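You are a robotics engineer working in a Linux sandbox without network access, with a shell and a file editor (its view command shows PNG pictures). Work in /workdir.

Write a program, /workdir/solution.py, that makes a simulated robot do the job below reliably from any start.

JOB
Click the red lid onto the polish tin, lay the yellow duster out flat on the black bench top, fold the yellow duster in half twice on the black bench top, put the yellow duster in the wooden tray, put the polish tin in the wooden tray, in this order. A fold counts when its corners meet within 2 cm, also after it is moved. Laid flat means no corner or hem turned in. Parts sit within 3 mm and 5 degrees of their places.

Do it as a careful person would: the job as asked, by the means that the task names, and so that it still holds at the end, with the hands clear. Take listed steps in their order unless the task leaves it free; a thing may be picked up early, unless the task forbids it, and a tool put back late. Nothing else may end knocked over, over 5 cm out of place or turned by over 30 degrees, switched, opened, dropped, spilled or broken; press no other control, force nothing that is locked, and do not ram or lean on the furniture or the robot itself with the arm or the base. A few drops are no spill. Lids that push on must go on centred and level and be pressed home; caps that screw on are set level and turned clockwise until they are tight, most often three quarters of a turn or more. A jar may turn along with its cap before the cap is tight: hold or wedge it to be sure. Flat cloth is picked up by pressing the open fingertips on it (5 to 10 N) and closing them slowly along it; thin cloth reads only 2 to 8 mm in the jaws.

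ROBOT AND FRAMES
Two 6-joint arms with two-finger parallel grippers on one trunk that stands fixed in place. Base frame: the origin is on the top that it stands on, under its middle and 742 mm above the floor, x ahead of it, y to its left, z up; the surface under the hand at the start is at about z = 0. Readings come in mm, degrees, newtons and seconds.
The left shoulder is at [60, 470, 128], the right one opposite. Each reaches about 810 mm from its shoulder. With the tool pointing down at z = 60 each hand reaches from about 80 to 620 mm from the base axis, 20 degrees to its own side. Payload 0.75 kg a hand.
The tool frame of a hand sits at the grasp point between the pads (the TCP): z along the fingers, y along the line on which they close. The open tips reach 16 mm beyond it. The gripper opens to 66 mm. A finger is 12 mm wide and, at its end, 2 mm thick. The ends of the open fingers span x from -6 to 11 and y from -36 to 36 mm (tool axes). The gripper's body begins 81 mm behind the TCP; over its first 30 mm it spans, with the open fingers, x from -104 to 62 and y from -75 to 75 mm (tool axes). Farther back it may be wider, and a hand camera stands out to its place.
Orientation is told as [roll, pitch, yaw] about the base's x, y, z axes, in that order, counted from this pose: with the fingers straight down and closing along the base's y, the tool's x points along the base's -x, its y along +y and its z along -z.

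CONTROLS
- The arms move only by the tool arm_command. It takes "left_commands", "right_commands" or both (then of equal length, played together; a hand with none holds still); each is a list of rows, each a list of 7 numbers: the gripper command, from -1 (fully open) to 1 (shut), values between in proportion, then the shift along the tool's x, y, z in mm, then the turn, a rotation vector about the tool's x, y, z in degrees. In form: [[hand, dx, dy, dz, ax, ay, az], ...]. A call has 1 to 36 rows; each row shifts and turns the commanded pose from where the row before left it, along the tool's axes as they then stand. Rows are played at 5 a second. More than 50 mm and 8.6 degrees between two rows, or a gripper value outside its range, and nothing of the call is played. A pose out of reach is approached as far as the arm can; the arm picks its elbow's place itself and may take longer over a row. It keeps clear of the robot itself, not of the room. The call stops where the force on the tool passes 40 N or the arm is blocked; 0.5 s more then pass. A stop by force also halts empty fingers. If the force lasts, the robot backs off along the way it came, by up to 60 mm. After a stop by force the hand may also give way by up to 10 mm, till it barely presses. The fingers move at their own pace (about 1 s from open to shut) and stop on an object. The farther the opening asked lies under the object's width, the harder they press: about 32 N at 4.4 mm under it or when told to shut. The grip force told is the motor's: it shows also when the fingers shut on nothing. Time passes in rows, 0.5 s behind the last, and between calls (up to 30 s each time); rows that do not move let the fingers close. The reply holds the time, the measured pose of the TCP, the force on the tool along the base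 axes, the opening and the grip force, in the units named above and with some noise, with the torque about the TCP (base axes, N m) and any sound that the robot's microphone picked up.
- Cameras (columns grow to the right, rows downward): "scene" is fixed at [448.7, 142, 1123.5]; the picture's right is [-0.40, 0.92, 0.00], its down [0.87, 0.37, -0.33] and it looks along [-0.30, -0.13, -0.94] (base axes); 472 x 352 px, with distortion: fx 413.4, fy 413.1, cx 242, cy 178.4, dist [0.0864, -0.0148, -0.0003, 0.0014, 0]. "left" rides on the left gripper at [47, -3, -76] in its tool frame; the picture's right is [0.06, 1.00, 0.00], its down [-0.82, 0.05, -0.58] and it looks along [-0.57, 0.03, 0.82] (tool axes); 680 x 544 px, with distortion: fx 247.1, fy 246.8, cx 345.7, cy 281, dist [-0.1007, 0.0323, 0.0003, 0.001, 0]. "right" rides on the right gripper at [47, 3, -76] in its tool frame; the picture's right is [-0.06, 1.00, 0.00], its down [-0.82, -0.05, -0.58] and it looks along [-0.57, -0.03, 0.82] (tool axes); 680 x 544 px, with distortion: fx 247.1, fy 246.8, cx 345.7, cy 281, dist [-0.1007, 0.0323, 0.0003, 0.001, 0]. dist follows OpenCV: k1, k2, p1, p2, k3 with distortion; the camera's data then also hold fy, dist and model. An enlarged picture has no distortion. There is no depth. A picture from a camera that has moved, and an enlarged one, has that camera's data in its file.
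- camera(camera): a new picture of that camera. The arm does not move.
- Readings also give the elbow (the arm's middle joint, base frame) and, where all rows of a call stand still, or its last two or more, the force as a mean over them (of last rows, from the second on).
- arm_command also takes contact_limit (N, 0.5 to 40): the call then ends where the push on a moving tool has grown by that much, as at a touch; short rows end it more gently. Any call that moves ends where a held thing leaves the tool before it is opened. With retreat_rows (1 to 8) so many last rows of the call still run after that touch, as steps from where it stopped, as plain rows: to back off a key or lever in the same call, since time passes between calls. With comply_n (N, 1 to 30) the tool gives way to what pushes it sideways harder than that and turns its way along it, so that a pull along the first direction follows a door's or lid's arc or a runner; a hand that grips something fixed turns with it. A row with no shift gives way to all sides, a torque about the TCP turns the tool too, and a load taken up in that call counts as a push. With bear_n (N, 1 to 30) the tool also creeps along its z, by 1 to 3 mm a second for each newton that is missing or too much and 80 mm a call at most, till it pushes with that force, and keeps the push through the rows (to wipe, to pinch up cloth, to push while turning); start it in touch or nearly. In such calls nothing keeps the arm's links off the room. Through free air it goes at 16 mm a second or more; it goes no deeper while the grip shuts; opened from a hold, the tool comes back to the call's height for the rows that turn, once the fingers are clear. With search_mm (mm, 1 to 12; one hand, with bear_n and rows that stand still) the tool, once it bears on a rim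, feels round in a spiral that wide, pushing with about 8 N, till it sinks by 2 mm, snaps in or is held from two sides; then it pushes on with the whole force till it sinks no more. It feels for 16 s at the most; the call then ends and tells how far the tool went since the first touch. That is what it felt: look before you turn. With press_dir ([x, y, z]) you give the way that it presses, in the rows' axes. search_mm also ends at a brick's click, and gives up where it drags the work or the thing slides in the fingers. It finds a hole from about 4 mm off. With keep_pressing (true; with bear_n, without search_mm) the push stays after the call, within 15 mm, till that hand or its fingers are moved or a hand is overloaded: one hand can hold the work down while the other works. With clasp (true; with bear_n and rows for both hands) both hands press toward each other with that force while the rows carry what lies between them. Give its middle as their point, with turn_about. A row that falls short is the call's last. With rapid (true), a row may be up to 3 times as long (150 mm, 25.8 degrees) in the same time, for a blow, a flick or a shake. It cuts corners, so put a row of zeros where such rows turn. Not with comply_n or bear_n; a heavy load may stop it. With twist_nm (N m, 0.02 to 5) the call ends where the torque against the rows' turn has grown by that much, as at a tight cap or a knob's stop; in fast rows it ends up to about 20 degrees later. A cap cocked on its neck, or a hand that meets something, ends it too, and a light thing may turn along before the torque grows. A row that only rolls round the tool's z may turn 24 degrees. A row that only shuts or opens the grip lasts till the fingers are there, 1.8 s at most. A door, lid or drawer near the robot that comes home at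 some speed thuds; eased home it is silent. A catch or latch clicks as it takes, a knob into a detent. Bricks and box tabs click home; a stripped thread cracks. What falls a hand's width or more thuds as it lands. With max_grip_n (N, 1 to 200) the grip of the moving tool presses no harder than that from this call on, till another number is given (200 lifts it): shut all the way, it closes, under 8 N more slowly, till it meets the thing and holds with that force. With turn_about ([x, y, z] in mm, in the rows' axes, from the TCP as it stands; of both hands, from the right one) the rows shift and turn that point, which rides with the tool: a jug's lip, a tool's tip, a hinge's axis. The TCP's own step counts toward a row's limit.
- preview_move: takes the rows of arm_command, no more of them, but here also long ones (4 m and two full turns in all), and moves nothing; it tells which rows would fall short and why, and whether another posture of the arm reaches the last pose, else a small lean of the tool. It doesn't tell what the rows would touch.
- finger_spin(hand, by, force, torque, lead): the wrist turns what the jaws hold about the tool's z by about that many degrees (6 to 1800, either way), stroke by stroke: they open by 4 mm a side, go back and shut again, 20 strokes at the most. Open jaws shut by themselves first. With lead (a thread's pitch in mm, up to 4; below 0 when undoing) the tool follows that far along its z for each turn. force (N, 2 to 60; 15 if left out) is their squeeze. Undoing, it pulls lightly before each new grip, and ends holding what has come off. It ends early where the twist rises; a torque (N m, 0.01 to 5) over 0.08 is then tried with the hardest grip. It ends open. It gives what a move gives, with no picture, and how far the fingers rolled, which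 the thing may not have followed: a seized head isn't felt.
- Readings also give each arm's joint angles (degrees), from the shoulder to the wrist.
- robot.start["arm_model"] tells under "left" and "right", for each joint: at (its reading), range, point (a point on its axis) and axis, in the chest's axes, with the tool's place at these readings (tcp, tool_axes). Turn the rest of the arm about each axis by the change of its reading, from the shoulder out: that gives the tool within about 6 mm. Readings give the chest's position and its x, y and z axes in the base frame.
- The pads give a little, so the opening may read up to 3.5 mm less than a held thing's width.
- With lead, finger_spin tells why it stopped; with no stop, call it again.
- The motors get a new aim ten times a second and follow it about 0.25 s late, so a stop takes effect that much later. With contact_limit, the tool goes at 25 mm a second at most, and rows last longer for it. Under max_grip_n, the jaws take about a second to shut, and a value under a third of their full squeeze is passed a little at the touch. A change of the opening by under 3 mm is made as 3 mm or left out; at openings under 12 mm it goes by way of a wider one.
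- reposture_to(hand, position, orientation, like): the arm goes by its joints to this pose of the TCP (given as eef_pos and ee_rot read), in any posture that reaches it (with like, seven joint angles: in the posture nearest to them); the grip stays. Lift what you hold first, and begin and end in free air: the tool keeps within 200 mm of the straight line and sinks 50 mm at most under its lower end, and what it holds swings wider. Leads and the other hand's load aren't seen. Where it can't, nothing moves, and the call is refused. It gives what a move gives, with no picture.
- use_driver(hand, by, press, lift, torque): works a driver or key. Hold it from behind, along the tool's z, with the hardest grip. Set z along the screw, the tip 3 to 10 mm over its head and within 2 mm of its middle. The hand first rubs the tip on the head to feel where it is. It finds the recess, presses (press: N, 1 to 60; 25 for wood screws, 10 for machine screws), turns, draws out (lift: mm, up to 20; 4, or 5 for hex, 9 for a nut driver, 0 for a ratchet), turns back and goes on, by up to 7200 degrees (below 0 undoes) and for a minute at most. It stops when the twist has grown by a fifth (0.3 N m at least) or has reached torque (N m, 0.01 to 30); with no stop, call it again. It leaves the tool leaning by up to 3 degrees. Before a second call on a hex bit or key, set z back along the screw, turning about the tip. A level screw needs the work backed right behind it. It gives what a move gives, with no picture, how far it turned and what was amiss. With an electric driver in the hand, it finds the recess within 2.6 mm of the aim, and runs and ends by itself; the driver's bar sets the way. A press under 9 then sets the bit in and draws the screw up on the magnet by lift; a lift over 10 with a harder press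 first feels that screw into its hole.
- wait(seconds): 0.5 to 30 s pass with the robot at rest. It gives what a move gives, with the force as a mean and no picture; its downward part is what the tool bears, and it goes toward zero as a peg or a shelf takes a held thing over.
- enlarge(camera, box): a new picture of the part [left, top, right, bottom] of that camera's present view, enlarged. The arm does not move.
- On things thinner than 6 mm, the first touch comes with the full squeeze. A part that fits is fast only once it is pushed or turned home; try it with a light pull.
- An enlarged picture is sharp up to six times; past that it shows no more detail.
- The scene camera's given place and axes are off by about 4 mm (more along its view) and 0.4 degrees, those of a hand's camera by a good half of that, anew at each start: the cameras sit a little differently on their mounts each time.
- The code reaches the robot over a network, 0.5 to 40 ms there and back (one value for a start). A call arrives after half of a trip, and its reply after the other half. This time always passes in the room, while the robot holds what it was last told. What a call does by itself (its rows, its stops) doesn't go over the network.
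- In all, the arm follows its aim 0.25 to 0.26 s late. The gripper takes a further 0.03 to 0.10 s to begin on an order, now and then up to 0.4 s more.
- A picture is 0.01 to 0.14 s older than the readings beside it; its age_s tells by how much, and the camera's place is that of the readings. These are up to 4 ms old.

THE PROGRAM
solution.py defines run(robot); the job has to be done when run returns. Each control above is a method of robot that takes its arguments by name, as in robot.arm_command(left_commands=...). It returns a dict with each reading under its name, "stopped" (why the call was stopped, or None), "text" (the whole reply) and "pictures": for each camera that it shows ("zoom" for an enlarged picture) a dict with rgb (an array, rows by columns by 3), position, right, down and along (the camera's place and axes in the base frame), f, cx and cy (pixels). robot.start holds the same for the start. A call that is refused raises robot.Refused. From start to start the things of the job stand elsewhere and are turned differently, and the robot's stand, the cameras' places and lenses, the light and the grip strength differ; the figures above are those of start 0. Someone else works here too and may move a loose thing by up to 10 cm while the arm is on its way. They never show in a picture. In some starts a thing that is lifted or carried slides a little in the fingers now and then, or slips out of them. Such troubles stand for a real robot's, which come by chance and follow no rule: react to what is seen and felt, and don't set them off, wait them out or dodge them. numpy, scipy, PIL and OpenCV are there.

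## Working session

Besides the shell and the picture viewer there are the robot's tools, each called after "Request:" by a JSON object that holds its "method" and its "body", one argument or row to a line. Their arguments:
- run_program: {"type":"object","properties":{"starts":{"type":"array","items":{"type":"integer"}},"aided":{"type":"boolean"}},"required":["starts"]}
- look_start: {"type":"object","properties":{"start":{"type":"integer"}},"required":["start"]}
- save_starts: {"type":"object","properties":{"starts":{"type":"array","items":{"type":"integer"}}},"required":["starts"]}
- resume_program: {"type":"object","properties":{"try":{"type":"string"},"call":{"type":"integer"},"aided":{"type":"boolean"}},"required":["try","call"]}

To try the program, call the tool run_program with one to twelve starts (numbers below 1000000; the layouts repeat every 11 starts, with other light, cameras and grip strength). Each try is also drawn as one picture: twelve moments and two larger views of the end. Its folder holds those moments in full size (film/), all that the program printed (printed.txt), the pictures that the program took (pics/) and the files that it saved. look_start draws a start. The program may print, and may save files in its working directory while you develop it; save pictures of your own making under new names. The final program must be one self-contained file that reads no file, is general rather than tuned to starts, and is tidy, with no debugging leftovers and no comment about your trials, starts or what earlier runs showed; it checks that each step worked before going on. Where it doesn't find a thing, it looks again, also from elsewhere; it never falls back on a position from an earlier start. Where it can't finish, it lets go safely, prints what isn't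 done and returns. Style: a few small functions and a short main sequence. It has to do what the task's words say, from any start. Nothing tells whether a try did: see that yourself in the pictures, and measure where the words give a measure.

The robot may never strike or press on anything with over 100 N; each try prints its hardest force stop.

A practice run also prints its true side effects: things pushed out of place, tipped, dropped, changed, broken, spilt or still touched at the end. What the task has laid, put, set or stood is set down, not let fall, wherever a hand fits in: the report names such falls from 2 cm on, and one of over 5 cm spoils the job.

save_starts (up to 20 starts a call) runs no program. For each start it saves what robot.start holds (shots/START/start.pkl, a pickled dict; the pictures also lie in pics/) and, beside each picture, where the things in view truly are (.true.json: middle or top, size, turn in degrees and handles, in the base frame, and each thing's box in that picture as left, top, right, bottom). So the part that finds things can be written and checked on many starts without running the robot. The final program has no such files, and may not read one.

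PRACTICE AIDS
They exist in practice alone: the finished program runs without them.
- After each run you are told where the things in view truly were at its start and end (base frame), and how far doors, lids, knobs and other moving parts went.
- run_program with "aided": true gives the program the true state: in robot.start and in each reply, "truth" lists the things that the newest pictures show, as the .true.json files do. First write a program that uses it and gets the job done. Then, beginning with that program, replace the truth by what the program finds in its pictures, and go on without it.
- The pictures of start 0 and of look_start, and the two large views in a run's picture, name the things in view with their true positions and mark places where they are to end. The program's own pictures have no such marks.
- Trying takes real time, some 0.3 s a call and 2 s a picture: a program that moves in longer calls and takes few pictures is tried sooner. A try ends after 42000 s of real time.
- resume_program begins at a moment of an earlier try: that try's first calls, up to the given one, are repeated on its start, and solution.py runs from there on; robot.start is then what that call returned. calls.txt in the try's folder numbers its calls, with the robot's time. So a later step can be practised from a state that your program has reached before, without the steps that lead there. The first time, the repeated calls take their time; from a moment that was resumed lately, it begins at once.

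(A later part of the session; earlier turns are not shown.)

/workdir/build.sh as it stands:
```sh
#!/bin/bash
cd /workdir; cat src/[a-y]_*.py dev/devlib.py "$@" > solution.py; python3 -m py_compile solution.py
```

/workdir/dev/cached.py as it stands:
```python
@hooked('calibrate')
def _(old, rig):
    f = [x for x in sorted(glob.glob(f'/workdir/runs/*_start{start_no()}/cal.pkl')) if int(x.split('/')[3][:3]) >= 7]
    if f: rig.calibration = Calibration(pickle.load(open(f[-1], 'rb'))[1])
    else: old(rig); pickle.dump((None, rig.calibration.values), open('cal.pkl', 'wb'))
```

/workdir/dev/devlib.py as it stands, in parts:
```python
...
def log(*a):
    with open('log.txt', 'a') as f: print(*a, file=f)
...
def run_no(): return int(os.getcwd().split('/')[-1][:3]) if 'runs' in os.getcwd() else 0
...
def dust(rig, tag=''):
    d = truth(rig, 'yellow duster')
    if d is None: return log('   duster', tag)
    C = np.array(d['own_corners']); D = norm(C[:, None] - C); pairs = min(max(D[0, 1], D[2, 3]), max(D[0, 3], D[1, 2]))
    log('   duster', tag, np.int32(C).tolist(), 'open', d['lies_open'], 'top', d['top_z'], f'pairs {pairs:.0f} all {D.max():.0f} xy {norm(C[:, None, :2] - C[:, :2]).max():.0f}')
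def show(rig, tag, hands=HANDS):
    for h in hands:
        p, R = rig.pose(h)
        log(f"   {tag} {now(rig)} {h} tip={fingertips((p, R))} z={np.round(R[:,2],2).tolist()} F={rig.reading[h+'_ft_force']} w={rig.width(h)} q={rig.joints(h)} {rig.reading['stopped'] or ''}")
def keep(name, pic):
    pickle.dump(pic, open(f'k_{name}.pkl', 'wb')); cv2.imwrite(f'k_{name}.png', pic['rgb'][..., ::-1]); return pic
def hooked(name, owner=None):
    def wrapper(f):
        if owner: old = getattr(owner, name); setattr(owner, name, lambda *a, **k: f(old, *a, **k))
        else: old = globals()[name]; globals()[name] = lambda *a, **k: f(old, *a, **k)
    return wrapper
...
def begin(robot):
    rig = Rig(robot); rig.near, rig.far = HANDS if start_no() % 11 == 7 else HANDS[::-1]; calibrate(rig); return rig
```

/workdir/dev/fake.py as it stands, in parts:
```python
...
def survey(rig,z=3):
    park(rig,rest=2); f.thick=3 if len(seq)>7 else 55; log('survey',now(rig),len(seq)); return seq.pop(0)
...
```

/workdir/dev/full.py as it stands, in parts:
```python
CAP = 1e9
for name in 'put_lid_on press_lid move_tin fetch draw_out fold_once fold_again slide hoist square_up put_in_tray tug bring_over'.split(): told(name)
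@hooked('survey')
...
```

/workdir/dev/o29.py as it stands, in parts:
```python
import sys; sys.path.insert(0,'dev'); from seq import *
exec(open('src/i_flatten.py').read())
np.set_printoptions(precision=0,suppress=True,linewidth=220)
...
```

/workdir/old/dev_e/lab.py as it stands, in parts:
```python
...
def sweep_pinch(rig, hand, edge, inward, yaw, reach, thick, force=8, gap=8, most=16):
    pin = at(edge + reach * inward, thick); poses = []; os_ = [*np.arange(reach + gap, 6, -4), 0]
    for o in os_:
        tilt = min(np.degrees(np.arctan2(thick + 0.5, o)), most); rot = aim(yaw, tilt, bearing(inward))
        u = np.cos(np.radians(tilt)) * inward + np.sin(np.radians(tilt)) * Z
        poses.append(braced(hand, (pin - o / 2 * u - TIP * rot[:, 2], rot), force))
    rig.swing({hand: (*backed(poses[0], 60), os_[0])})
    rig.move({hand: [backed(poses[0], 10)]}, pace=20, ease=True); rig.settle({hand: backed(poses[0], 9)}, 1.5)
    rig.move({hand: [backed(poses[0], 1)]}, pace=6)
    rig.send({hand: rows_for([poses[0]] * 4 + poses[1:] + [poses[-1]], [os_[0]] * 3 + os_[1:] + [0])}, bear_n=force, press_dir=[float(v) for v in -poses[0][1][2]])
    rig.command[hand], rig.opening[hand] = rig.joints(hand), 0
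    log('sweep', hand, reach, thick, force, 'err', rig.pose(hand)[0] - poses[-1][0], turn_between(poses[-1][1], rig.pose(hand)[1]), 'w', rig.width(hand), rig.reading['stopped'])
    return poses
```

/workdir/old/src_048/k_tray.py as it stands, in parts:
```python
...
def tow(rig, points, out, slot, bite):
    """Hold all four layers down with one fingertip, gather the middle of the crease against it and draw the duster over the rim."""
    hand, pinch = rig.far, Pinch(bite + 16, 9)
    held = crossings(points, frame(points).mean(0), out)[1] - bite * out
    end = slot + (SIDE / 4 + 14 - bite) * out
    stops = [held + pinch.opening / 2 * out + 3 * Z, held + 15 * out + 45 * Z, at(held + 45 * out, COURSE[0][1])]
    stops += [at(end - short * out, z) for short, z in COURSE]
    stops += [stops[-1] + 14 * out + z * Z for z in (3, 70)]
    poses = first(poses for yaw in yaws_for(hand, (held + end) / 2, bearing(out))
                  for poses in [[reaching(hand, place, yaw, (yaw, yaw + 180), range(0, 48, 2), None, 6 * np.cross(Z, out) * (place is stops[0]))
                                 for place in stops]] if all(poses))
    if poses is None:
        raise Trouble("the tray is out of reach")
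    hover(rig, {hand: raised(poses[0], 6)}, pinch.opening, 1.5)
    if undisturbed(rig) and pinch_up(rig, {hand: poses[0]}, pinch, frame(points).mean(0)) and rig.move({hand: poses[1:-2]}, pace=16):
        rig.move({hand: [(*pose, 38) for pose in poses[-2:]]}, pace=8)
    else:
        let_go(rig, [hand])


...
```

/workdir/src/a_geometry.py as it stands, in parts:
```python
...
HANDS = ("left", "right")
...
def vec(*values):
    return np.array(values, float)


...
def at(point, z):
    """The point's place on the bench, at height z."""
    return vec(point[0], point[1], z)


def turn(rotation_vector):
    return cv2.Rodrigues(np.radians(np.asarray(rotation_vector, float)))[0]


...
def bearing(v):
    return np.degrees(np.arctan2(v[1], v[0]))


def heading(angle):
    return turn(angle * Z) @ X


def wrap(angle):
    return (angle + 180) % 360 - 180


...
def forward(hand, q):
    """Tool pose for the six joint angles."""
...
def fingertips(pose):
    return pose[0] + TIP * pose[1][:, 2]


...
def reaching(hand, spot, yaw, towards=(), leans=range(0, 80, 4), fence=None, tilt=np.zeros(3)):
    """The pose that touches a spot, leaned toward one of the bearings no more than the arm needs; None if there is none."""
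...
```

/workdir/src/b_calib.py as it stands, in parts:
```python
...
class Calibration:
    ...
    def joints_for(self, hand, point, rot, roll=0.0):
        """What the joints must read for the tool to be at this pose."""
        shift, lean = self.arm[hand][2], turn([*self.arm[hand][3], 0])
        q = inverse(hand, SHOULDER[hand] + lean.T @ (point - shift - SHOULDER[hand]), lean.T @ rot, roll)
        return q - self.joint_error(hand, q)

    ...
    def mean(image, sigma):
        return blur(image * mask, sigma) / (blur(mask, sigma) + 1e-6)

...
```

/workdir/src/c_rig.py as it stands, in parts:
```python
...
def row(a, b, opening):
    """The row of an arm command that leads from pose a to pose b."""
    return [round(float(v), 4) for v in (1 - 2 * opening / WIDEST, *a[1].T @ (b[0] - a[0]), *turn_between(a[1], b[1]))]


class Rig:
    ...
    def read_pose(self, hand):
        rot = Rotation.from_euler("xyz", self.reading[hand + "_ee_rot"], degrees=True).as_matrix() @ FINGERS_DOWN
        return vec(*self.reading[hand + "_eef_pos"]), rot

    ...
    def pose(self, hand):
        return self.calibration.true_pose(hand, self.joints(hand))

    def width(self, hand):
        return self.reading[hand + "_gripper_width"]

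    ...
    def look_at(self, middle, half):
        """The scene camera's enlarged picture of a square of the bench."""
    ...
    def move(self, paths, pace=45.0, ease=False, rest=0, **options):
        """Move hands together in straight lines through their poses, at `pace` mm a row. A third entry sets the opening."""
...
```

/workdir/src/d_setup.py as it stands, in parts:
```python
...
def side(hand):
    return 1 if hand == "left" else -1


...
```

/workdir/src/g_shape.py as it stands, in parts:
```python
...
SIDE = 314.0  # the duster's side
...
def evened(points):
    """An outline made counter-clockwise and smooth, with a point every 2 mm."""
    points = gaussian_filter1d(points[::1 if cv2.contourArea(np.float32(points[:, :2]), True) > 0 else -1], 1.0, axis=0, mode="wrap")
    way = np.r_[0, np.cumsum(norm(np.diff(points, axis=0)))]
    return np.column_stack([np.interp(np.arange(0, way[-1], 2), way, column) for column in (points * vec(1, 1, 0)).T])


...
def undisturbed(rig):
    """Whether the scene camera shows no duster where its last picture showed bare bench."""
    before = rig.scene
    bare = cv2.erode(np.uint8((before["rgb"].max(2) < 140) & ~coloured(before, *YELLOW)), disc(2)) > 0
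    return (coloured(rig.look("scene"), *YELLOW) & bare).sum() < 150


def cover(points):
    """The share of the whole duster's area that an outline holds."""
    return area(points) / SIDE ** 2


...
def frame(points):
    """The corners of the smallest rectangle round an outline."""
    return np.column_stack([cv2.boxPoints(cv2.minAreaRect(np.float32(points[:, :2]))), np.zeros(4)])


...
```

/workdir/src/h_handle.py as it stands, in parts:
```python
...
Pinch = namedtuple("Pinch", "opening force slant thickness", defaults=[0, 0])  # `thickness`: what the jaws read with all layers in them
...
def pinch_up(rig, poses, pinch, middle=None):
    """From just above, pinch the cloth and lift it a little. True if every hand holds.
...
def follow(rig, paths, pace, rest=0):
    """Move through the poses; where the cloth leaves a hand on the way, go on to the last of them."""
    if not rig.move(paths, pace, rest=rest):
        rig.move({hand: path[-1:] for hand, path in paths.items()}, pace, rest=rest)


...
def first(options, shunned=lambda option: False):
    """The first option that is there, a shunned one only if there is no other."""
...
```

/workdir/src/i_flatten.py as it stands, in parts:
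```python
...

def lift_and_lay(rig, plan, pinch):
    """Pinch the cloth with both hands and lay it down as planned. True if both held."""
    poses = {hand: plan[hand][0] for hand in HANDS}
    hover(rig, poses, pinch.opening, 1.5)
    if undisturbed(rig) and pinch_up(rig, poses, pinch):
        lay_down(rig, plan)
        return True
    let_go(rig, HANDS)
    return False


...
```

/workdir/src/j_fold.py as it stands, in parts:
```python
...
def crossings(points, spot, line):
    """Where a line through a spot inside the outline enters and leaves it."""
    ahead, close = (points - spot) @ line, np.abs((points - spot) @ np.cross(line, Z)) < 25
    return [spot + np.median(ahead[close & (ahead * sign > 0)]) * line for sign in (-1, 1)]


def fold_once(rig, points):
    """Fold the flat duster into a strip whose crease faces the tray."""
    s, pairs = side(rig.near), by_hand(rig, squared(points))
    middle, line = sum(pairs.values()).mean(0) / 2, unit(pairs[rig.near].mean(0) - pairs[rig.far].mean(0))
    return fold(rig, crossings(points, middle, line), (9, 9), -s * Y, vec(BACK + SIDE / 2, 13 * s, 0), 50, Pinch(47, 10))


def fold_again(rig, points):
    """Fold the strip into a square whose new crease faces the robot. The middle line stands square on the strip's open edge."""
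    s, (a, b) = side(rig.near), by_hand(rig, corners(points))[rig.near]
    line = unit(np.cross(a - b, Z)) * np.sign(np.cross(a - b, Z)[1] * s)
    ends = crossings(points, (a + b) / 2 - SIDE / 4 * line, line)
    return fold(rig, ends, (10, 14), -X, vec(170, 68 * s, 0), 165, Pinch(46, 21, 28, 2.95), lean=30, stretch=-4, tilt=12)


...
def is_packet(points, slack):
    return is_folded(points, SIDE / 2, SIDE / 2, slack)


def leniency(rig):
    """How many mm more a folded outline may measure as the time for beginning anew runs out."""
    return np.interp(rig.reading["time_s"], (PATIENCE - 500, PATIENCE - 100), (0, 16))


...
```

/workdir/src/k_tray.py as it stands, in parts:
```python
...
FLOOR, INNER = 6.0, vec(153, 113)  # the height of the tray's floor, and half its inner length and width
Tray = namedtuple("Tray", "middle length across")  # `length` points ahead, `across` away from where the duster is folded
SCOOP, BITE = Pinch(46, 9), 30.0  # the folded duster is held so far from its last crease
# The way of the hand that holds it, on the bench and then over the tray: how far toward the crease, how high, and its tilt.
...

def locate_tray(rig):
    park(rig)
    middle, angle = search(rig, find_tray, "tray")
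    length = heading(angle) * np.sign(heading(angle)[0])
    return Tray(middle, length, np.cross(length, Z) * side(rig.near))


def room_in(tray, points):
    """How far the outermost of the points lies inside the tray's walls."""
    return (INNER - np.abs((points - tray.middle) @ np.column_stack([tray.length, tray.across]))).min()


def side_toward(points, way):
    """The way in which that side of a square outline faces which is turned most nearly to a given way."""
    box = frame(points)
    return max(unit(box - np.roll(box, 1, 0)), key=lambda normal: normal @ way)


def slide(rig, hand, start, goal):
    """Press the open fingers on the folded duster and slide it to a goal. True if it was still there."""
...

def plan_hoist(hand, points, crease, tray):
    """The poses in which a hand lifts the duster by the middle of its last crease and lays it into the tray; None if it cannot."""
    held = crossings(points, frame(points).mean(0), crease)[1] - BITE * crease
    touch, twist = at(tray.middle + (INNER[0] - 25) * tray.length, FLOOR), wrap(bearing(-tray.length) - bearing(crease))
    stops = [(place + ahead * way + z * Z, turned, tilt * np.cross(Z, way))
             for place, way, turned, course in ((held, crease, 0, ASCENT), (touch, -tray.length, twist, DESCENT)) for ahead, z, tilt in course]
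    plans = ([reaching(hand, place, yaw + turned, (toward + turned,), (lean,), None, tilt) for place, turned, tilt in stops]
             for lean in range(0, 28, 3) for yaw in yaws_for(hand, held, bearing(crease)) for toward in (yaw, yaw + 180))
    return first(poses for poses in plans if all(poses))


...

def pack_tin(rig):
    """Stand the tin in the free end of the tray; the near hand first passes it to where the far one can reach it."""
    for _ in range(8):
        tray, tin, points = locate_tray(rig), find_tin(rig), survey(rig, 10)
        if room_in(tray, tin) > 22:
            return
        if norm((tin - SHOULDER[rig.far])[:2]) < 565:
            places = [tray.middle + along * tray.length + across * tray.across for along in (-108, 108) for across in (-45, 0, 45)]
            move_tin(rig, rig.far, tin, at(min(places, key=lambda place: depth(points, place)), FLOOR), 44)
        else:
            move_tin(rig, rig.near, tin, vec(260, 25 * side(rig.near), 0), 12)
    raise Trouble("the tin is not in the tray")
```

```bash
cd /workdir && ls runs/049_start208/pics | head -12; ls runs/049_start208/pics | wc -l; sed -n 200,206p runs/049_start208/calls.txt | cut -c1-300; grep -A1 "> tow" runs/04[34]_start*/log.txt | grep pinch | sed 's/.*lean//' | tr '\n' ';'; cat dev/fake.py; cat dev/e26.py; cat src/e_find.py
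```

```text
000_left.json
000_left.png
000_right.json
000_right.png
000_scene.json
000_scene.png
002_scene.json
002_scene.png
003_zoom.json
003_zoom.png
004_zoom.json
004_zoom.png
288
200 258.9 s arm_command
201 259.7 s arm_command
202 259.7 s camera
203 260.6 s arm_command
204 262.1 s arm_command
205 263.1 s arm_command
206 264.1 s arm_command
 6 w=4.3; 6 w=3.1; 6 w=4.5;"""dry run: an ideal arm without physics, to catch coding errors and poses out of reach"""
import pickle, sys, os, runpy, numpy as np, json, glob
os.makedirs('/tmp/dry_start%s'%sys.argv[1],exist_ok=True); os.chdir('/tmp/dry_start%s'%sys.argv[1]); open('log.txt','w')
S=runpy.run_path('/workdir/solution.py'); G=S['run'].__globals__; globals().update({k:v for k,v in G.items() if not k.startswith('__')})
class Fake:
    class Refused(Exception): pass
    def __init__(s,n):
        s.start=pickle.load(open(f'/workdir/shots/{n}/start.pkl','rb')); s.T=json.load(open(f'/workdir/shots/{n}/pics/000_scene.true.json'))['things']
        s.r=dict(s.start); s.r.update(text='heard: snap',stopped=None); s.P={h:(vec(*s.r[h+'_eef_pos']),Rotation.from_euler('xyz',s.r[h+'_ee_rot'],degrees=True).as_matrix()@FINGERS_DOWN) for h in HANDS}; s.q={h:inverse(h,*s.P[h]) for h in HANDS}; s.n=0; s.thick=55
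    def arm_command(s,rapid=False,**k):
        s.n+=1; json.dumps(k)
        for h in HANDS:
            rows=k.get(h+'_commands')
            if not rows: continue
            assert len(rows)<=36; p,R=s.P[h]; assert not (rapid and 'bear_n' in k)
            for r in rows:
                assert norm(vec(*r[1:4]))<=(150 if rapid else 50) and norm(vec(*r[4:]))<=(25.8 if rapid else 8.6),r
                p=p+R@r[1:4]; R=R@turn(r[4:]); q=inverse(h,p,R,s.q[h][3])
                if np.any(q<vec(-174,-104,16,-174,-104,-174)) or np.any(q>vec(172,70,170,172,125,172)) or np.abs(q-s.q[h]).max()>35: print('call',s.n,'t',round(s.r['time_s'],1),h,'LIMIT',p,q,s.q[h])
                if not has_room(p,R): print('t',round(s.r['time_s'],1),h,'TRUNK',p)
                s.q[h]=q
            s.P[h]=p,R; n=len(rows); m=-1 if h=='left' else 1
            s.r.update({h+'_eef_pos':p.tolist(),h+'_ee_rot':Rotation.from_matrix(R@FINGERS_DOWN).as_euler('xyz',degrees=True).tolist(),h+'_joint angles':[m*q[0],q[1],0,q[2],m*q[3],q[4],m*q[5]],h+'_gripper_width':max(s.thick,33*(1-rows[-1][0]))})
        s.r['time_s']+=n*0.2+0.5; return dict(s.r)
    def camera(s,camera): return dict(s.r)
    def wait(s,seconds): s.r['time_s']+=seconds; return dict(s.r)
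    def enlarge(s,camera,box): return {'pictures':{'zoom':s.start['pictures'][camera]}}
f=Fake(int(sys.argv[1])); where={t['name']:vec(*t.get('centre',t.get('top',[0,0,0]))) for t in f.T}; s=1 if int(sys.argv[1])%11==7 else -1
G['calibrate']=lambda rig:None; Rig.PLAY=np.zeros(6)
G['undisturbed']=lambda *a:True
G['find_round']=lambda pic,thing,*a,**k:(at(where.get('polish tin lid' if thing.name=='red lid' else 'polish tin',vec(300,300*s,0)),thing.top),thing.radius)
G['lid_in_hand']=lambda rig,hand,pic,held:held
old_down=G['set_down']
def set_down(rig,hand,spot,h): old_down(rig,hand,spot,h); where['polish tin']=spot
G['set_down']=set_down
old_pack=G['pack_tin']
def rect(c,w,h,a=0):
    Q=[c+turn(a*Z)@vec(i*w/2,j*h/2,0) for i,j in((1,1),(-1,1),(-1,-1),(1,-1))]
    return evened(np.concatenate([np.linspace(Q[k-1],Q[k],120,endpoint=False) for k in range(4)]))
heap=rect(at(where['yellow duster'],0),110,200); tray=G['locate_tray'](type('R',(Rig,),{'near':'left' if s>0 else 'right'})(Fake(int(sys.argv[1]))))
seq=[heap,heap,rect(vec(240,170*s,0),90,280,10),rect(vec(240,170*s,0),230,290,20),rect(vec(235,170*s,0),310,310,3),rect(vec(233,92*s,0),312,155,2),rect(vec(252,70*s,0),157,157,-2)]
seq+=[rect(tray.middle+35*tray.length,157,157,bearing(tray.length))]+[rect(tray.middle+78*tray.length-37*tray.across,150,150,bearing(tray.length))]*7
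def survey(rig,z=3):
    park(rig,rest=2); f.thick=3 if len(seq)>7 else 55; log('survey',now(rig),len(seq)); return seq.pop(0)
G['survey']=survey
S['run'](f); print('time',round(f.r['time_s']),'calls',f.n,'left',len(seq))
CAP = 1e9
def is_packet(points): return is_folded(points, SIDE / 2 + 25, SIDE / 2 + 20) or is_folded(points, SIDE / 2 + 7, SIDE / 2 + 2) or is_folded(points, SIDE / 2, SIDE / 2)
@hooked('move', Rig)
def _(old, rig, paths, pace=45.0, **k):
    if pace == 16 and len(paths) == 1:
        (h, path), = paths.items(); keep(f'{N[0]:02d}up', rig.look_at(at(rig.pose(h)[0], 0), 150)); dust(rig, 'up')
        old(rig, {h: path[:2]}, pace, **k); keep(f'{N[0]:02d}high', rig.look_at(at(rig.pose(h)[0], 0), 150)); keep(f'{N[0]:02d}highn', rig.look(rig.near)); dust(rig, 'high')
        out = old(rig, {h: path[2:]}, pace, **k); keep(f'{N[0]:02d}towed', rig.look_at(at(rig.pose(h)[0], 0), 170)); show(rig, 'towed', paths); dust(rig, 'towed'); return out
    return old(rig, paths, pace, **k)
def run(robot):
    rig = begin(robot)
    points = survey(rig); fold_once(rig, points); points = survey(rig, 6); fold_again(rig, points); points = survey(rig, 6)
    if cover(points) < 0.33: log(slide_into_tray(rig, points))


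# ---------------------------------------------------------------- finding things

def coloured(picture, hues, saturations, darkest):
    """Mask of a colour, ending where the colour has faded by half."""
    hue, saturation, value = cv2.split(cv2.cvtColor(blur(picture["rgb"], 0.8) / 255, cv2.COLOR_RGB2HSV))
    mask = (hues[0] < wrap(hue)) & (wrap(hue) < hues[1]) & (saturations[0] < saturation) & (saturation <= saturations[1]) & (value > darkest)
    strength = saturation * value * mask
    inner = cv2.erode(np.uint8(mask), disc(2)) > 0
    return inner | (strength > 0.5 * cv2.dilate(strength, disc(2)))


RED, WAX, YELLOW, WOOD = ((-18, 10), (0.3, 1), 0.1), ((20, 56), (0.33, 1), 0.16), ((26, 60), (0.56, 1), 0.16), ((22, 52), (0.2, 0.62), 0.42)
Round = namedtuple("Round", "name colour radius low top")  # the coloured part, a disc from height `low` to `top`
LID, TIN = Round("red lid", RED, 28.3, 1, 12.5), Round("polish tin", WAX, 23.3, 34, 35)
CLOSED_TIN = Round("closed tin", RED, 28.3, 27, 38.5)
LOOSE_LID = Round("lid on the tin", RED, 28.3, 33, 44)
HELD_LID_RADIUS = 27.9
TRAY = vec(320, 240)


def fit_round(picture, pixels, thing):
    """Middle and radius of the upright disc with this outline, and the share of the outline that fits it."""
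    upper, lower = (on_level(picture, pixels, z)[:, :2] for z in (thing.top, thing.low))
    grain = norm(at(upper.mean(0), thing.top) - picture["position"]) / picture["f"]

    def misfit(circle):
        share = np.clip(((circle[:2] - upper) * (lower - upper)).sum(1) / (norm(lower - upper) ** 2 + 1e-9), 0, 1)
        return norm(upper + share[:, None] * (lower - upper) - circle[:2]) - circle[2] + grain / 2

    fit = least_squares(misfit, [*upper.mean(0), thing.radius], loss="cauchy", f_scale=grain)
    return at(fit.x, thing.top), fit.x[2], np.mean(np.abs(fit.fun) < 0.5 + grain)


def find_round(picture, thing, slack=0.18, least=0.7):
    """The middle of the thing's top and its radius, if the picture shows it whole."""
    found = []
    for patch in patches(cv2.morphologyEx(np.uint8(coloured(picture, *thing.colour)), cv2.MORPH_OPEN, disc(1)), 50):
        pixels = outline(patch)
        spread = np.ptp(on_level(picture, pixels, thing.top), axis=0)[:2] / (2 * thing.radius)
        if 0.6 < spread.min() and spread.max() < 1.6:
            middle, radius, share = fit_round(picture, pixels, thing)
            around = project(picture, [middle + 2 * thing.radius * heading(angle) for angle in range(0, 360, 15)])
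            bright = cv2.remap(picture["rgb"].max(2), np.float32(around)[None], None, cv2.INTER_NEAREST)
            distinct = thing.colour is RED or np.median(bright) < 140
            if abs(radius / thing.radius - 1) < slack and share > least and distinct and -230 < middle[0] < 560:
                found.append((share, middle, radius))
    return max(found, key=lambda entry: entry[0])[1:] if found else None


def find_tray(picture):
    """The middle of the tray and the bearing of its length."""
    grid = Map((200, 0), 600, 4)
    light = coloured(picture, *WOOD) + 0.7 * coloured(picture, *YELLOW)
    wood, dark = grid.draw(picture, np.float32(light.clip(0, 1)), np.float32(picture["rgb"].max(2) < 110), z=20)
    offsets = np.abs(np.stack([Map((0, 0), 242, 4).places @ turn(angle * Z) for angle in range(0, 180, 2)])[..., :2]) - TRAY / 2
    best = 0.55, None
    for angle, beyond in zip(range(0, 180, 2), offsets.max(-1)):
        inside, around = np.float32(beyond < 0), np.float32((beyond > 6) & (beyond < 30))
        score = cv2.filter2D(wood, -1, inside / inside.sum()) * np.sqrt(np.abs(cv2.filter2D(dark, -1, around / around.sum())))
        if score.max() > best[0]:
            best = score.max(), (grid.place(np.unravel_index(score.argmax(), score.shape)[::-1]) + vec(2, 2, 0), angle)
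    return best[1]


def yellow(picture):
    """Mask of the duster's colour, without the duller and redder shade of wood."""
    mask = coloured(picture, *YELLOW)
    hue, saturation, _ = cv2.split(cv2.cvtColor(blur(picture["rgb"], 0.8) / 255, cv2.COLOR_RGB2HSV))
    return mask & (hue * saturation > 0.67 * np.percentile(np.append((hue * saturation)[mask], 0), 70))


def find_duster(picture, z=3.0):
    """The outline of the duster, as points on the level z."""
    for patch in patches(cv2.morphologyEx(np.uint8(yellow(picture)), cv2.MORPH_OPEN, disc(1)), 100)[:3]:
        points = on_level(picture, outline(patch), z)
        if 3500 < area(points) < 130000 and -260 < points[:, 0].mean() < 580:
            return points
    return None


def area(points):
    return cv2.contourArea(np.float32(points[:, :2]))


def depth(points, spot):
    """How far a spot lies inside an outline."""
    return cv2.pointPolygonTest(np.float32(points[:, :2]), (float(spot[0]), float(spot[1])), True)


def search(rig, finder, what):
    """What the finder makes of the first picture that shows it: from the scene camera, then from the hands, moved about."""
    for x, y, yaw in ((None,) * 3, (250, 170, 0), (130, 560, 0), (330, 330, 90), (120, 200, -90)):
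        if x is not None:
            rise(rig)
            points = {hand: vec(x, y * side(hand), 260) for hand in HANDS}
            rig.swing({hand: (point, aim(outward(hand, point) + yaw * side(hand))) for hand, point in points.items()}, rest=3)
        for camera in ("scene", *HANDS):
            found = finder(rig.look(camera))
            if found is not None:
                return found
    raise Trouble(f"the {what} is nowhere to be seen")
```

```bash
cd /workdir && rm -rf old/src_049 && cp -r src old/src_049 && python3 - <<'E'
import re
p='src/k_tray.py'; s=open(p).read()
a=s.index('SCOOP, BITE'); b=s.index('def locate_tray')
s=s[:a]+'''SCOOP, BITE = Pinch(46, 9, 14, 2.95), 28.0  # the folded duster is held so far from its last crease
# The way of the fingertips that hold it: how far ahead of where they hold it on the bench and in the tray, and how high.
ASCENT = (SCOOP.opening / 2, 7), (0, 45), (-14, 110), (-20, 175)
DESCENT = (-177, 172), (-177, 150), (-147, 126), (-115, 110), (-77, 80), (-37, 42), (-12, 18), (0, 12)
RELEASE = (11, 12), (23, 12), (26, 30), (26, 90)


'''+s[b:]
a=s.index('def plan_hoist'); b=s.index('def pack_tin')
s=s[:a]+'''def plan_carrier(hand, holds, crease, goal, way, lean):
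    """The poses in which a hand gathers up its end of the crease, rises, lays the duster at a goal and leaves; None if it cannot."""
    twist, yaw = wrap(bearing(way) - bearing(crease)), bearing(np.cross(crease, Z) * np.sign(np.cross(crease, Z)[1]) * -side(hand))
    end = goal + (SIDE / 2 / 2 - BITE) * way + turn(twist * Z) @ (holds[hand] - sum(holds.values()) / 2)
    stops = [(holds[hand] + ahead * crease + z * Z, crease, 0) for ahead, z in ASCENT]
    stops += [(end + ahead * way + z * Z, way, twist) for ahead, z in DESCENT + RELEASE]
    poses = [first(reaching(hand, place, yaw + turned, (), (0,), None, np.zeros(3)) for _ in ()) for place, _, turned in ()]
    for k, (place, facing, turned) in enumerate(stops):
        poses.append(first(reaching(hand, place, yaw + turned, (yaw + turned,), (lean,), None, tilt * np.cross(Z, facing))
                           for tilt in ((0, -10, 10, -20, 20) if k else (6,))))
        if poses[-1] is None:
            return None
    return poses[0], poses[1:len(ASCENT) + 1], poses[len(ASCENT) + 1:-4], [(*pose, width) for pose, width in zip(poses[-4:], (30, 50, 50, 50))]


def plan_carry(rig, points, crease, berths):
    """The poses in which both hands take the folded duster by its last crease to one of the berths, leaning as evenly as they can."""
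    line = np.cross(crease, Z) * np.sign(np.cross(crease, Z)[1]) * side(rig.near)
    ends = crossings(points, crossings(points, frame(points).mean(0), crease)[1] - 40 * crease, line)
    spots = {rig.far: ends[0] + 15 * line, rig.near: ends[1] - 21 * line}
    holds = {hand: crossings(points, spot + 12 * line * (1 if hand == rig.far else -1), crease)[1] - 12 * line * (1 if hand == rig.far else -1) - BITE * crease
             for hand, spot in spots.items()}
    plans = ({hand: plan_carrier(hand, holds, crease, goal, way, lean if hand == rig.near else 60 - lean) for hand in HANDS}
             for lean in range(30, 52, 4) for goal, way in berths)
    return first(plan for plan in plans if all(plan.values()))


def berths_in(rig, tray):
    """Places for the duster's middle that leave one end of the tray free, each with the way in which it is laid there."""
    return [(at(tray.middle + along * tray.length - aside * tray.across, FLOOR), turn(angle * side(rig.near) * Z) @ -tray.length)
            for along in (20, -20) for aside, angle in ((0, 0), (0, 6), (14, 0), (7, 6), (0, 12))]


def put_in_tray(rig, points):
    """Lay the folded duster into the tray with both hands. True if it lies there, still folded."""
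    crease = -X
    for _ in range(6):
        tray, middle, crease = locate_tray(rig), frame(points).mean(0), side_toward(points, crease)
        if room_in(tray, points) > -3:
            return True
        if room_in(tray, middle) > 30:
            slide(rig, rig.far, at(middle, FLOOR), at(tray.middle, FLOOR))
        elif plan := plan_carry(rig, points, crease, berths_in(rig, tray)):
            lift_and_lay(rig, plan, SCOOP, middle)
        else:
            slide(rig, rig.near, middle, vec(250, 70 * side(rig.near), 0))
        points = survey(rig, 10)
        if not is_packet(points, 3 + leniency(rig)):
            break
    return False


'''+s[b:]
s=s.replace("    poses = [first(reaching(hand, place, yaw + turned, (), (0,), None, np.zeros(3)) for _ in ()) for place, _, turned in ()]\n","    poses = []\n").replace("SIDE / 2 / 2","SIDE / 4")
open(p,'w').write(s)
p='src/i_flatten.py'; s=open(p).read()
s=s.replace("def lift_and_lay(rig, plan, pinch):","def lift_and_lay(rig, plan, pinch, middle=None):").replace("if undisturbed(rig) and pinch_up(rig, poses, pinch):\n        lay_down","if undisturbed(rig) and pinch_up(rig, poses, pinch, middle):\n        lay_down")
open(p,'w').write(s)
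E
sed -i 's/ slide hoist square_up put_in_tray/ slide put_in_tray/' dev/full.py
cat > /tmp/feas.py <<'E'
import glob,time
src=''.join(open(f).read() for f in sorted(glob.glob('/workdir/src/[a-y]_*.py'))); exec(src)
np.set_printoptions(precision=0,suppress=True,linewidth=200)
def rect(c,w,h,a=0):
    Q=[c+turn(a*Z)@vec(i*w/2,j*h/2,0) for i,j in((1,1),(-1,1),(-1,-1),(1,-1))]
    return evened(np.concatenate([np.linspace(Q[k-1],Q[k],120,endpoint=False) for k in range(4)]))
trays=[(218,224,6),(145,232,7),(203,213,-4),(78,219,5),(213,179,-5),(188,237,17),(73,220,1),(235,-248,-7),(132,213,5),(206,222,14),(189,247,9)]
for tx,ty,a in trays:
    rig=type('R',(),dict(zip(('near','far'),HANDS if ty<0 else HANDS[::-1])))
    L=heading(a); tray=Tray(vec(tx,ty,0),L,np.cross(L,Z)*side(rig.near)); pts=rect(vec(252,68*side(rig.near),0),160,160,2)
    t=time.time(); plan=plan_carry(rig,pts,side_toward(pts,-X),berths_in(rig,tray))
    if not plan: print(tx,ty,a,None); continue
    n,f=plan[rig.near],plan[rig.far]; mid=(fingertips(n[2][-1])+fingertips(f[2][-1]))/2-tray.middle
    print((tx,ty,a),f'{time.time()-t:.1f}s lean',round(np.degrees(np.arccos(-n[1][0][1][2,2]))),'hold',mid@L//1,mid@tray.across//1,'pinch',fingertips(n[0]),fingertips(f[0]),'end',fingertips(n[2][-1]),fingertips(f[2][-1]),
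      'tilts',[int(round(np.degrees(np.arcsin(p[1][2,1])))) for p in [n[0]]+n[1]+n[2]+n[3]],[int(round(np.degrees(np.arcsin(p[1][2,1])))) for p in [f[0]]+f[1]+f[2]+f[3]])
E
python3 /tmp/feas.py
```

```text
(218, 224, 6) 0.2s lean 34 hold -70.0 11.0 pinch [ 180. -119.   14.] [177. -13.  12.] end [142. 176.  25.] [154. 281.  23.] tilts [-6, 0, 0, 0, -20, -20, 0, 0, 0, 0, 0, 0, 0, 0, 0, 0] [6, 0, 0, 0, 0, 0, 0, 0, 0, 0, 0, 0, 0, 0, 0, 0]
(145, 232, 7) 0.2s lean 34 hold -71.0 6.0 pinch [ 180. -119.   14.] [177. -13.  12.] end [ 76. 177.  25.] [ 74. 283.  23.] tilts [-6, 0, 0, 0, -20, -20, 0, 0, 0, 0, 0, 0, 0, 0, 0, 0] [6, 0, 0, 0, 0, 0, 0, 0, 0, 0, 0, 0, 0, 0, 0, 0]
(203, 213, -4) 0.0s lean 30 hold -31.0 -2.0 pinch [ 180. -121.   13.] [177. -15.  13.] end [164. 161.  24.] [182. 266.  24.] tilts [-6, 0, 0, 0, -20, -10, 0, 0, 0, 0, 0, 0, 0, 0, 0, 0] [6, 0, 0, 0, 0, 0, 0, 0, 0, 0, 0, 0, 0, 0, 0, 0]
(78, 219, 5) 0.0s lean 30 hold -29.0 5.0 pinch [ 180. -121.   13.] [177. -15.  13.] end [ 47. 169.  24.] [ 51. 275.  24.] tilts [-6, 0, 0, 0, -20, -10, 0, 0, 0, 0, 0, 0, 0, 0, 0, 0] [6, 0, 0, 0, 0, 0, 0, 0, 0, 0, 0, 10, 10, 0, 0, 0]
(213, 179, -5) 0.0s lean 30 hold -31.0 -1.0 pinch [ 180. -121.   13.] [177. -15.  13.] end [178. 129.  24.] [187. 234.  24.] tilts [-6, 0, 0, 0, -20, -10, 0, 0, 0, 0, 0, 0, 0, 0, 0, 0] [6, 0, 0, 0, 0, 0, 0, 0, 0, 0, 0, 0, 0, 0, 0, 0]
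(188, 237, 17) 0.4s lean 42 hold -69.0 13.0 pinch [ 180. -117.   15.] [177. -11.  11.] end [123. 177.  26.] [114. 283.  22.] tilts [-6, 0, 0, 0, -20, -20, 0, 0, 0, 0, 0, 0, 0, 0, 0, 0] [6, 0, 0, 0, 0, 0, 0, 0, 0, 0, 0, 0, 0, 0, 0, 0]
(73, 220, 1) 0.0s lean 30 hold -33.0 5.0 pinch [ 180. -121.   13.] [177. -15.  13.] end [ 38. 172.  24.] [ 42. 278.  25.] tilts [-6, 0, 0, 0, 0, 0, 0, 0, 0, 0, 0, 0, 0, 0, 0, 0] [6, 0, 0, 0, 0, 0, 0, 0, 0, 0, 0, -20, -20, 10, 0, 0]
(235, -248, -7) 0.5s lean 46 hold -69.0 14.0 pinch [177. 111.  16.] [181.   5.  10.] end [ 161. -201.   27.] [ 170. -307.   21.] tilts [6, 0, 0, 0, 20, 10, 0, 0, 0, 0, 0, 0, 0, 0, 0, 0] [-6, 0, 0, 0, 0, 0, 0, 0, 0, 0, 0, 0, 0, 0, 0, 0]
(132, 213, 5) 0.0s lean 30 hold -31.0 -2.0 pinch [ 180. -121.   13.] [177. -15.  13.] end [101. 156.  24.] [103. 262.  24.] tilts [-6, 0, 0, 0, -20, -10, 0, 0, 0, 0, 0, 0, 0, 10, 10, 0] [6, 0, 0, 0, 0, 0, 0, 0, 0, 0, 0, 0, 0, 0, 0, 0]
(206, 222, 14) 0.3s lean 38 hold -69.0 12.0 pinch [ 180. -118.   14.] [177. -12.  12.] end [138. 165.  25.] [134. 271.  22.] tilts [-6, 0, 0, 0, -20, -20, 0, 0, 0, 0, 0, 0, 0, 0, 0, 0] [6, 0, 0, 0, 0, 0, 0, 0, 0, 0, 0, 0, 0, 0, 0, 0]
(189, 247, 9) 0.4s lean 42 hold -70.0 1.0 pinch [ 180. -117.   15.] [177. -11.  11.] end [123. 184.  26.] [117. 291.  22.] tilts [-6, 0, 0, 0, -20, -20, 0, 0, 0, 0, 0, 0, 0, 0, 0, 0] [6, 0, 0, 0, 0, 0, 0, 0, 0, 0, 0, 0, 0, 0, 0, 0]
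```

```bash
cd /workdir && python3 - <<'E'
p='src/k_tray.py'; s=open(p).read()
a=s.index('# The way of the fingertips'); b=s.index('def locate_tray')
s=s[:a]+'''# The way of the fingertips that hold it, on the bench and then in the tray: how far ahead, how high, and the hands' tilt.
ASCENT = (SCOOP.opening / 2, 7, 6), (0, 45, 6), (-14, 110, 6), (-20, 175, 10)
DESCENT = (-177, 172, 20), (-177, 150, 20), (-147, 126, 20), (-115, 110, 20), (-77, 80, 16), (-37, 42, 10), (-12, 18, 6), (0, 12, 3)
RELEASE = (11, 12, 0), (23, 12, 0), (26, 30, 0), (26, 90, 0)


'''+s[b:]
a=s.index('def plan_carrier'); b=s.index('def berths_in')
s=s[:a]+'''def plan_carrier(hand, holds, crease, goal, way, lean):
    """The poses in which a hand gathers up its end of the crease, rises, lays the duster at a goal and leaves; None if it cannot."""
    twist = wrap(bearing(way) - bearing(crease))
    end = goal + (SIDE / 4 - BITE) * way + turn(twist * Z) @ (holds[hand] - sum(holds.values()) / 2)
    poses = [reaching(hand, place + ahead * facing + z * Z, yaw, (yaw,), (lean,), None, tilt * np.cross(Z, facing))
             for place, facing, course in ((holds[hand], crease, ASCENT), (end, way, DESCENT + RELEASE))
             for yaw in [bearing(facing) + 90 * side(hand)] for ahead, z, tilt in course]
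    if not all(poses):
        return None
    return poses[0], poses[1:len(ASCENT) + 1], poses[len(ASCENT) + 1:-4], [(*pose, width) for pose, width in zip(poses[-4:], (30, 50, 50, 50))]


def plan_carry(rig, points, crease, berths):
    """The poses in which both hands take the folded duster by its last crease to one of the berths, leaning as evenly as they can."""
    holds = {}
    for hand, inset in ((rig.far, 12), (rig.near, 18)):
        out = np.cross(crease, Z) * side(hand)
        edge = crossings(points, frame(points).mean(0) + 45 * crease, out)[1]
        holds[hand] = crossings(points, edge - 35 * out, crease)[1] + (35 - inset) * out - BITE * crease
    plans = ({hand: plan_carrier(hand, holds, crease, goal, way, lean if hand == rig.near else 60 - lean) for hand in HANDS}
             for lean in range(30, 52, 4) for goal, way in berths)
    return first(plan for plan in plans if all(plan.values()))


'''+s[b:]
open(p,'w').write(s)
E
sed -i "s/'tilts',.*/'q',[inverse(rig.far,*p[:2])[1:3] for p in f[3][2:]])/" /tmp/feas.py; python3 /tmp/feas.py
```

```text
(218, 224, 6) 0.3s lean 34 hold -69.0 11.0 pinch [ 180. -122.   14.] [177. -10.  12.] end [143. 172.  25.] [155. 284.  23.] q [array([-36., 161.]), array([-45., 152.])]
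(145, 232, 7) 0.1s lean 34 hold -29.0 11.0 pinch [ 180. -122.   14.] [177. -10.  12.] end [111. 184.  25.] [120. 296.  23.] q [array([-46., 165.]), array([-54., 155.])]
(203, 213, -4) 0.0s lean 31 hold -30.0 -2.0 pinch [ 181. -124.   13.] [177. -12.  13.] end [164. 158.  24.] [183. 268.  24.] q [array([-27., 157.]), array([-36., 149.])]
(78, 219, 5) 0.1s lean 31 hold -69.0 10.0 pinch [ 181. -124.   13.] [177. -12.  13.] end [  2. 168.  24.] [ 16. 279.  24.] q [array([-41., 164.]), array([-50., 155.])]
(213, 179, -5) 0.0s lean 31 hold -30.0 -1.0 pinch [ 181. -124.   13.] [177. -12.  13.] end [179. 126.  24.] [188. 237.  24.] q [array([-22., 154.]), array([-32., 147.])]
(188, 237, 17) 0.3s lean 42 hold -68.0 13.0 pinch [ 180. -120.   15.] [177.  -8.  11.] end [124. 174.  26.] [114. 286.  22.] q [array([-37., 159.]), array([-45., 150.])]
(73, 220, 1) 0.1s lean 31 hold -70.0 5.0 pinch [ 181. -124.   13.] [177. -12.  13.] end [ -1. 168.  24.] [  8. 280.  24.] q [array([-39., 163.]), array([-48., 154.])]
(235, -248, -7) 0.5s lean 46 hold -69.0 2.0 pinch [177. 114.  16.] [181.   2.  10.] end [ 167. -186.   27.] [ 165. -298.   21.] q [array([-32., 155.]), array([-39., 147.])]
(132, 213, 5) 0.0s lean 31 hold -29.0 10.0 pinch [ 181. -124.   13.] [177. -12.  13.] end [ 96. 165.  24.] [109. 276.  24.] q [array([-44., 165.]), array([-52., 156.])]
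(206, 222, 14) 0.3s lean 38 hold -69.0 12.0 pinch [ 180. -121.   14.] [177.  -9.  12.] end [139. 162.  25.] [135. 274.  23.] q [array([-35., 159.]), array([-43., 150.])]
(189, 247, 9) 0.4s lean 42 hold -70.0 1.0 pinch [ 180. -120.   15.] [177.  -8.  11.] end [123. 181.  26.] [118. 294.  22.] q [array([-39., 160.]), array([-47., 151.])]
```

```bash
cd /workdir && python3 - <<'E'
p='src/k_tray.py'; s=open(p).read()
s=s.replace("60 - lean","56 - lean").replace("for along in (20, -20) for aside, angle in ((0, 0), (0, 6), (14, 0), (7, 6), (0, 12))]","for along in (20, -20)[:1 + (tray.middle[0] > 140)] for aside, angle in ((0, 0), (0, 6), (14, 0), (7, 6), (0, 12))]")
open(p,'w').write(s)
E
python3 /tmp/feas.py
cat > dev/e29.py <<'E'
CAP = 1e9
TILT1 = {50: 0, 51: 28}.get(run_no(), 0)
@hooked('fold')
def _(old, rig, *a, **k):
    if not k: k = {'tilt': TILT1}
    return old(rig, *a, **k)
@hooked('lay_down')
def _(old, rig, plan):
    if len(plan[rig.near][2]) != 7: return old(rig, plan)
    def pic(tag): keep(f'{N[0]:02d}{tag}', rig.look_at(at(rig.pose(rig.near)[0] + rig.pose(rig.far)[0], 0) / 2, 190)); dust(rig, tag + f' w={[rig.width(h) for h in HANDS]}')
    pic('up'); follow(rig, {hand: poses[1] for hand, poses in plan.items()}, 35, rest=3); pic('hangs')
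    follow(rig, {hand: poses[2] for hand, poses in plan.items()}, 24); pic('down'); show(rig, 'down')
    rig.move({hand: poses[3] for hand, poses in plan.items()}, pace=16)
def previews(rig, points):
    for tx, ty, a in ((73, 220, 1), (78, 219, 5), (132, 213, 5), (188, 237, 17), (189, 247, 9)):
        L = heading(a); plan = plan_carry(rig, points, side_toward(points, -X), berths_in(rig, Tray(vec(tx, ty, 0), L, np.cross(L, Z) * side(rig.near))))
        if not plan: log('no plan', tx); continue
        rows = {}
        for hand in HANDS:
            P = [rig.read_pose(hand)] + [forward(hand, rig.calibration.joints_for(hand, *p[:2])) for p in plan[hand][1][-2:] + plan[hand][2] + plan[hand][3]]
            rows[hand + '_commands'] = [row(a, b, 0) for a, b in zip(P, P[1:])]
        log('preview', tx, ty, rig.robot.preview_move(**rows)['text'][:900])
def run(robot):
    rig = begin(robot); log('T', time.time())
    points = survey(rig); fold_once(rig, points); points = survey(rig, 6); fold_again(rig, points); points = survey(rig, 6)
    if run_no() == 50:
        try: previews(rig, points)
        except Exception as e: log('preview failed', repr(e))
    if cover(points) < 0.33: log(put_in_tray(rig, points))
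    log('T', time.time())
E
./build.sh dev/full.py && python3 dev/fake.py 17 | tail -5 && python3 dev/fake.py 16 | tail -5;  ./build.sh dev/cached.py dev/full.py dev/e29.py
```

```text
(218, 224, 6) 0.4s lean 34 hold -69.0 11.0 pinch [ 180. -122.   14.] [177.  -9.  12.] end [143. 172.  25.] [155. 285.  23.] q [array([-35., 159.]), array([-43., 150.])]
(145, 232, 7) 0.1s lean 34 hold -29.0 11.0 pinch [ 180. -122.   14.] [177.  -9.  12.] end [111. 184.  25.] [120. 297.  23.] q [array([-43., 163.]), array([-51., 153.])]
(203, 213, -4) 0.1s lean 31 hold -30.0 -2.0 pinch [ 181. -124.   13.] [177. -10.  12.] end [164. 158.  24.] [183. 269.  23.] q [array([-27., 155.]), array([-36., 147.])]
(78, 219, 5) 0.1s lean 31 hold -29.0 10.0 pinch [ 181. -124.   13.] [177. -10.  12.] end [ 42. 171.  24.] [ 56. 283.  23.] q [array([-45., 164.]), array([-53., 155.])]
(213, 179, -5) 0.0s lean 31 hold -30.0 0.0 pinch [ 181. -124.   13.] [177. -10.  12.] end [179. 126.  24.] [188. 238.  23.] q [array([-22., 152.]), array([-30., 144.])]
(188, 237, 17) 0.8s lean 42 hold -68.0 14.0 pinch [ 180. -120.   15.] [177.  -7.  10.] end [124. 174.  26.] [114. 287.  21.] q [array([-34., 157.]), array([-41., 148.])]
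(73, 220, 1) 0.0s lean 31 hold -30.0 5.0 pinch [ 181. -124.   13.] [177. -10.  12.] end [ 39. 169.  24.] [ 49. 282.  23.] q [array([-43., 164.]), array([-51., 154.])]
(235, -248, -7) 0.4s lean 46 hold -69.0 3.0 pinch [177. 114.  16.] [181.   1.   9.] end [ 167. -186.   27.] [ 165. -300.   20.] q [array([-29., 153.]), array([-37., 145.])]
(132, 213, 5) 0.0s lean 31 hold -29.0 10.0 pinch [ 181. -124.   13.] [177. -10.  12.] end [ 96. 165.  24.] [110. 277.  23.] q [array([-42., 163.]), array([-50., 154.])]
(206, 222, 14) 0.2s lean 38 hold -69.0 13.0 pinch [ 180. -121.   14.] [177.  -8.  11.] end [139. 162.  25.] [135. 275.  22.] q [array([-33., 157.]), array([-40., 148.])]
(189, 247, 9) 0.4s lean 42 hold -70.0 2.0 pinch [ 180. -120.   15.] [177.  -7.  10.] end [123. 181.  26.] [118. 295.  21.] q [array([-36., 158.]), array([-43., 149.])]
t 136.2 left TRUNK [ 87.  -43.2  28.4]
time 232 calls 132 left 4
t 119.7 left TRUNK [ 87.  -43.2  28.4]
time 223 calls 126 left 4
```

Request:
{"method": "resume_program", "body": {
  "try": "043_start100",
  "call": 208,
  "aided": true
}}

```text
start 100: the program ran to its end; ended at 384 s after 84 calls; force stops 0; side effects: none; picture: runs/050_start100/film.png
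truly, at the start (base frame, mm): polish tin middle [333.0, -314.0, 18.0], turned 115.0 degrees; polish tin lid middle [255.0, -461.0, 7.0], turned 87.0 degrees; yellow duster middle [-141.0, -60.0, 23.0], its own corners [[-80.0, -84.0, 1.0], [-99.0, 50.0, 2.0], [-107.0, -101.0, 10.0], [-190.0, -172.0, 1.0]], 22% lying open; black bench top top [90.0, 0.0, 0.0], turned 90.0 degrees; wooden tray top [145.0, 232.0, 6.0], turned 97.0 degrees; wooden tray middle [145.0, 232.0, 14.0], turned 97.0 degrees
truly, at the end (base frame, mm): polish tin middle [281.0, -534.0, 18.0], turned 85.0 degrees; polish tin lid middle [281.0, -534.0, 33.0], turned 85.0 degrees; yellow duster middle [155.0, 250.0, 14.0], its own corners [[215.0, 156.0, 7.0], [212.0, 169.0, 8.0], [269.0, 248.0, 7.0], [221.0, 217.0, 7.0]], 31% lying open; black bench top top [90.0, 0.0, 0.0], turned 90.0 degrees; wooden tray top [145.0, 232.0, 6.0], turned 97.0 degrees; wooden tray middle [145.0, 232.0, 14.0], turned 97.0 degrees
```

```bash
cd /workdir && cat runs/050_start100/log.txt
```

```text
T 1798804737.975441
   duster LIE 1 t=274 cover=0.998 sides=[309.8 310.8 301.6 308.6] frame=[319.1 317. ] [[71, -323, 1], [79, -11, 1], [394, -18, 2], [386, -321, 6]] open 0.98 top 9.0 pairs 312 all 444 xy 444
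> fold_once t=274 .
   pinch t=291 (47, 10, 0, 0) True left at [233.6 -22.5] closing -2 lean 0 w=2.4 right at [ 224.8 -319.7] closing 178 lean 0 w=2.2
   duster hang w=[2.4, 2.0] [[388, -221, 20], [81, -263, 34], [74, -263, 35], [377, -222, 20]] open 0.1 top 179.0 pairs 11 all 317 xy 317
< fold_once True
   duster LIE 2 t=306 cover=0.498 sides=[312.6 152.4 308.4 151.2] frame=[322.2 156.4] [[397, -161, 1], [86, -174, 1], [77, -158, 1], [389, -147, 1]] open 0.51 top 19.0 pairs 18 all 320 xy 320
> fold_again t=306 .
   shut t=325 46 {'left': 7.8, 'right': 2.2}
   shut t=335 51 {'right': 3.1}
   pinch t=336 (46, 21, 28, 2.95) True left at [232.1 -37.4] closing 3 lean 30 w=2.9 right at [ 237.1 -149.2] closing -177 lean 30 w=2.4
   duster hang w=[2.9, 2.4] [[538, -127, 26], [517, -147, 35], [514, -138, 23], [535, -118, 25]] open 0.09 top 179.0 pairs 15 all 36 xy 34
< fold_again True
   duster LIE 3 t=350 cover=0.246 sides=[141.  149.9 159.6 153.2] frame=[160.6 167.5] [[342, -129, 2], [323, -143, 6], [335, -129, 1], [337, -117, 2]] open 0.26 top 29.0 pairs 19 all 30 xy 30
preview 73 220 left hand would fall short: row 8, 9, 10, 11 (row 8: the arm would meet the robot's body; short by 3.0 mm and 0.0 degrees; another posture of the arm reaches the last pose)
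preview 78 219 left hand would fall short: row 9, 10, 11 (row 9: the arm would meet the robot's body; short by 16.0 mm and 3.0 degrees; another posture of the arm reaches the last pose)
preview 132 213 every row is in reach
preview 188 237 every row is in reach
preview 189 247 every row is in reach
> put_in_tray t=350 .
   tray [142. 230.   0.] 6 [145.0, 232.0, 14.0]
   shut t=368 46 {'left': 5.7, 'right': 8.3}
   pinch t=369 (46, 9, 14, 2.95) True left at [181.4 -17.9] closing 2 lean 27 w=3.8 right at [ 184.8 -123. ] closing -178 lean 31 w=2.2
   duster up w=[3.8, 2.2] [[350, -123, 2], [330, -139, 6], [341, -125, 1], [345, -111, 2]] open 0.24 top 27.0 pairs 18 all 32 xy 32
   duster hang w=[3.6, 2.2] [[277, 161, 45], [268, 159, 40], [260, 228, 7], [260, 218, 17]] open 0.09 top 200.0 pairs 14 all 79 xy 69
   duster hangs w=[3.6, 2.2] [[277, 161, 45], [268, 159, 40], [260, 228, 7], [260, 218, 17]] open 0.09 top 200.0 pairs 14 all 79 xy 69
   duster down w=[3.6, 2.2] [[215, 155, 7], [213, 169, 8], [269, 248, 7], [221, 217, 7]] open 0.3 top 44.0 pairs 57 all 108 xy 108
   down t=377 left tip=[ 95.6 287.2  29.5] z=[0.06, -0.44, -0.89] F=[5.7, 0.5, 5.3] w=3.6 q=[-79.8 -42.3 166.6   1.1  27.6  26.1] 
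   down t=377 right tip=[ 71.4 182.   21.3] z=[0.11, 0.49, -0.87] F=[-0.6, -0.3, 1.6] w=2.2 q=[89.6 46.5 58.9 -5.6 46.2  8.9] 
   duster LIE 4 t=384 cover=0.304 sides=[151.2 154.4 195.9 149. ] frame=[201.3 201. ] [[215, 156, 7], [212, 169, 8], [269, 248, 7], [221, 217, 7]] open 0.31 top 42.0 pairs 57 all 107 xy 107
< put_in_tray False
False
T 1798806043.5331767
```

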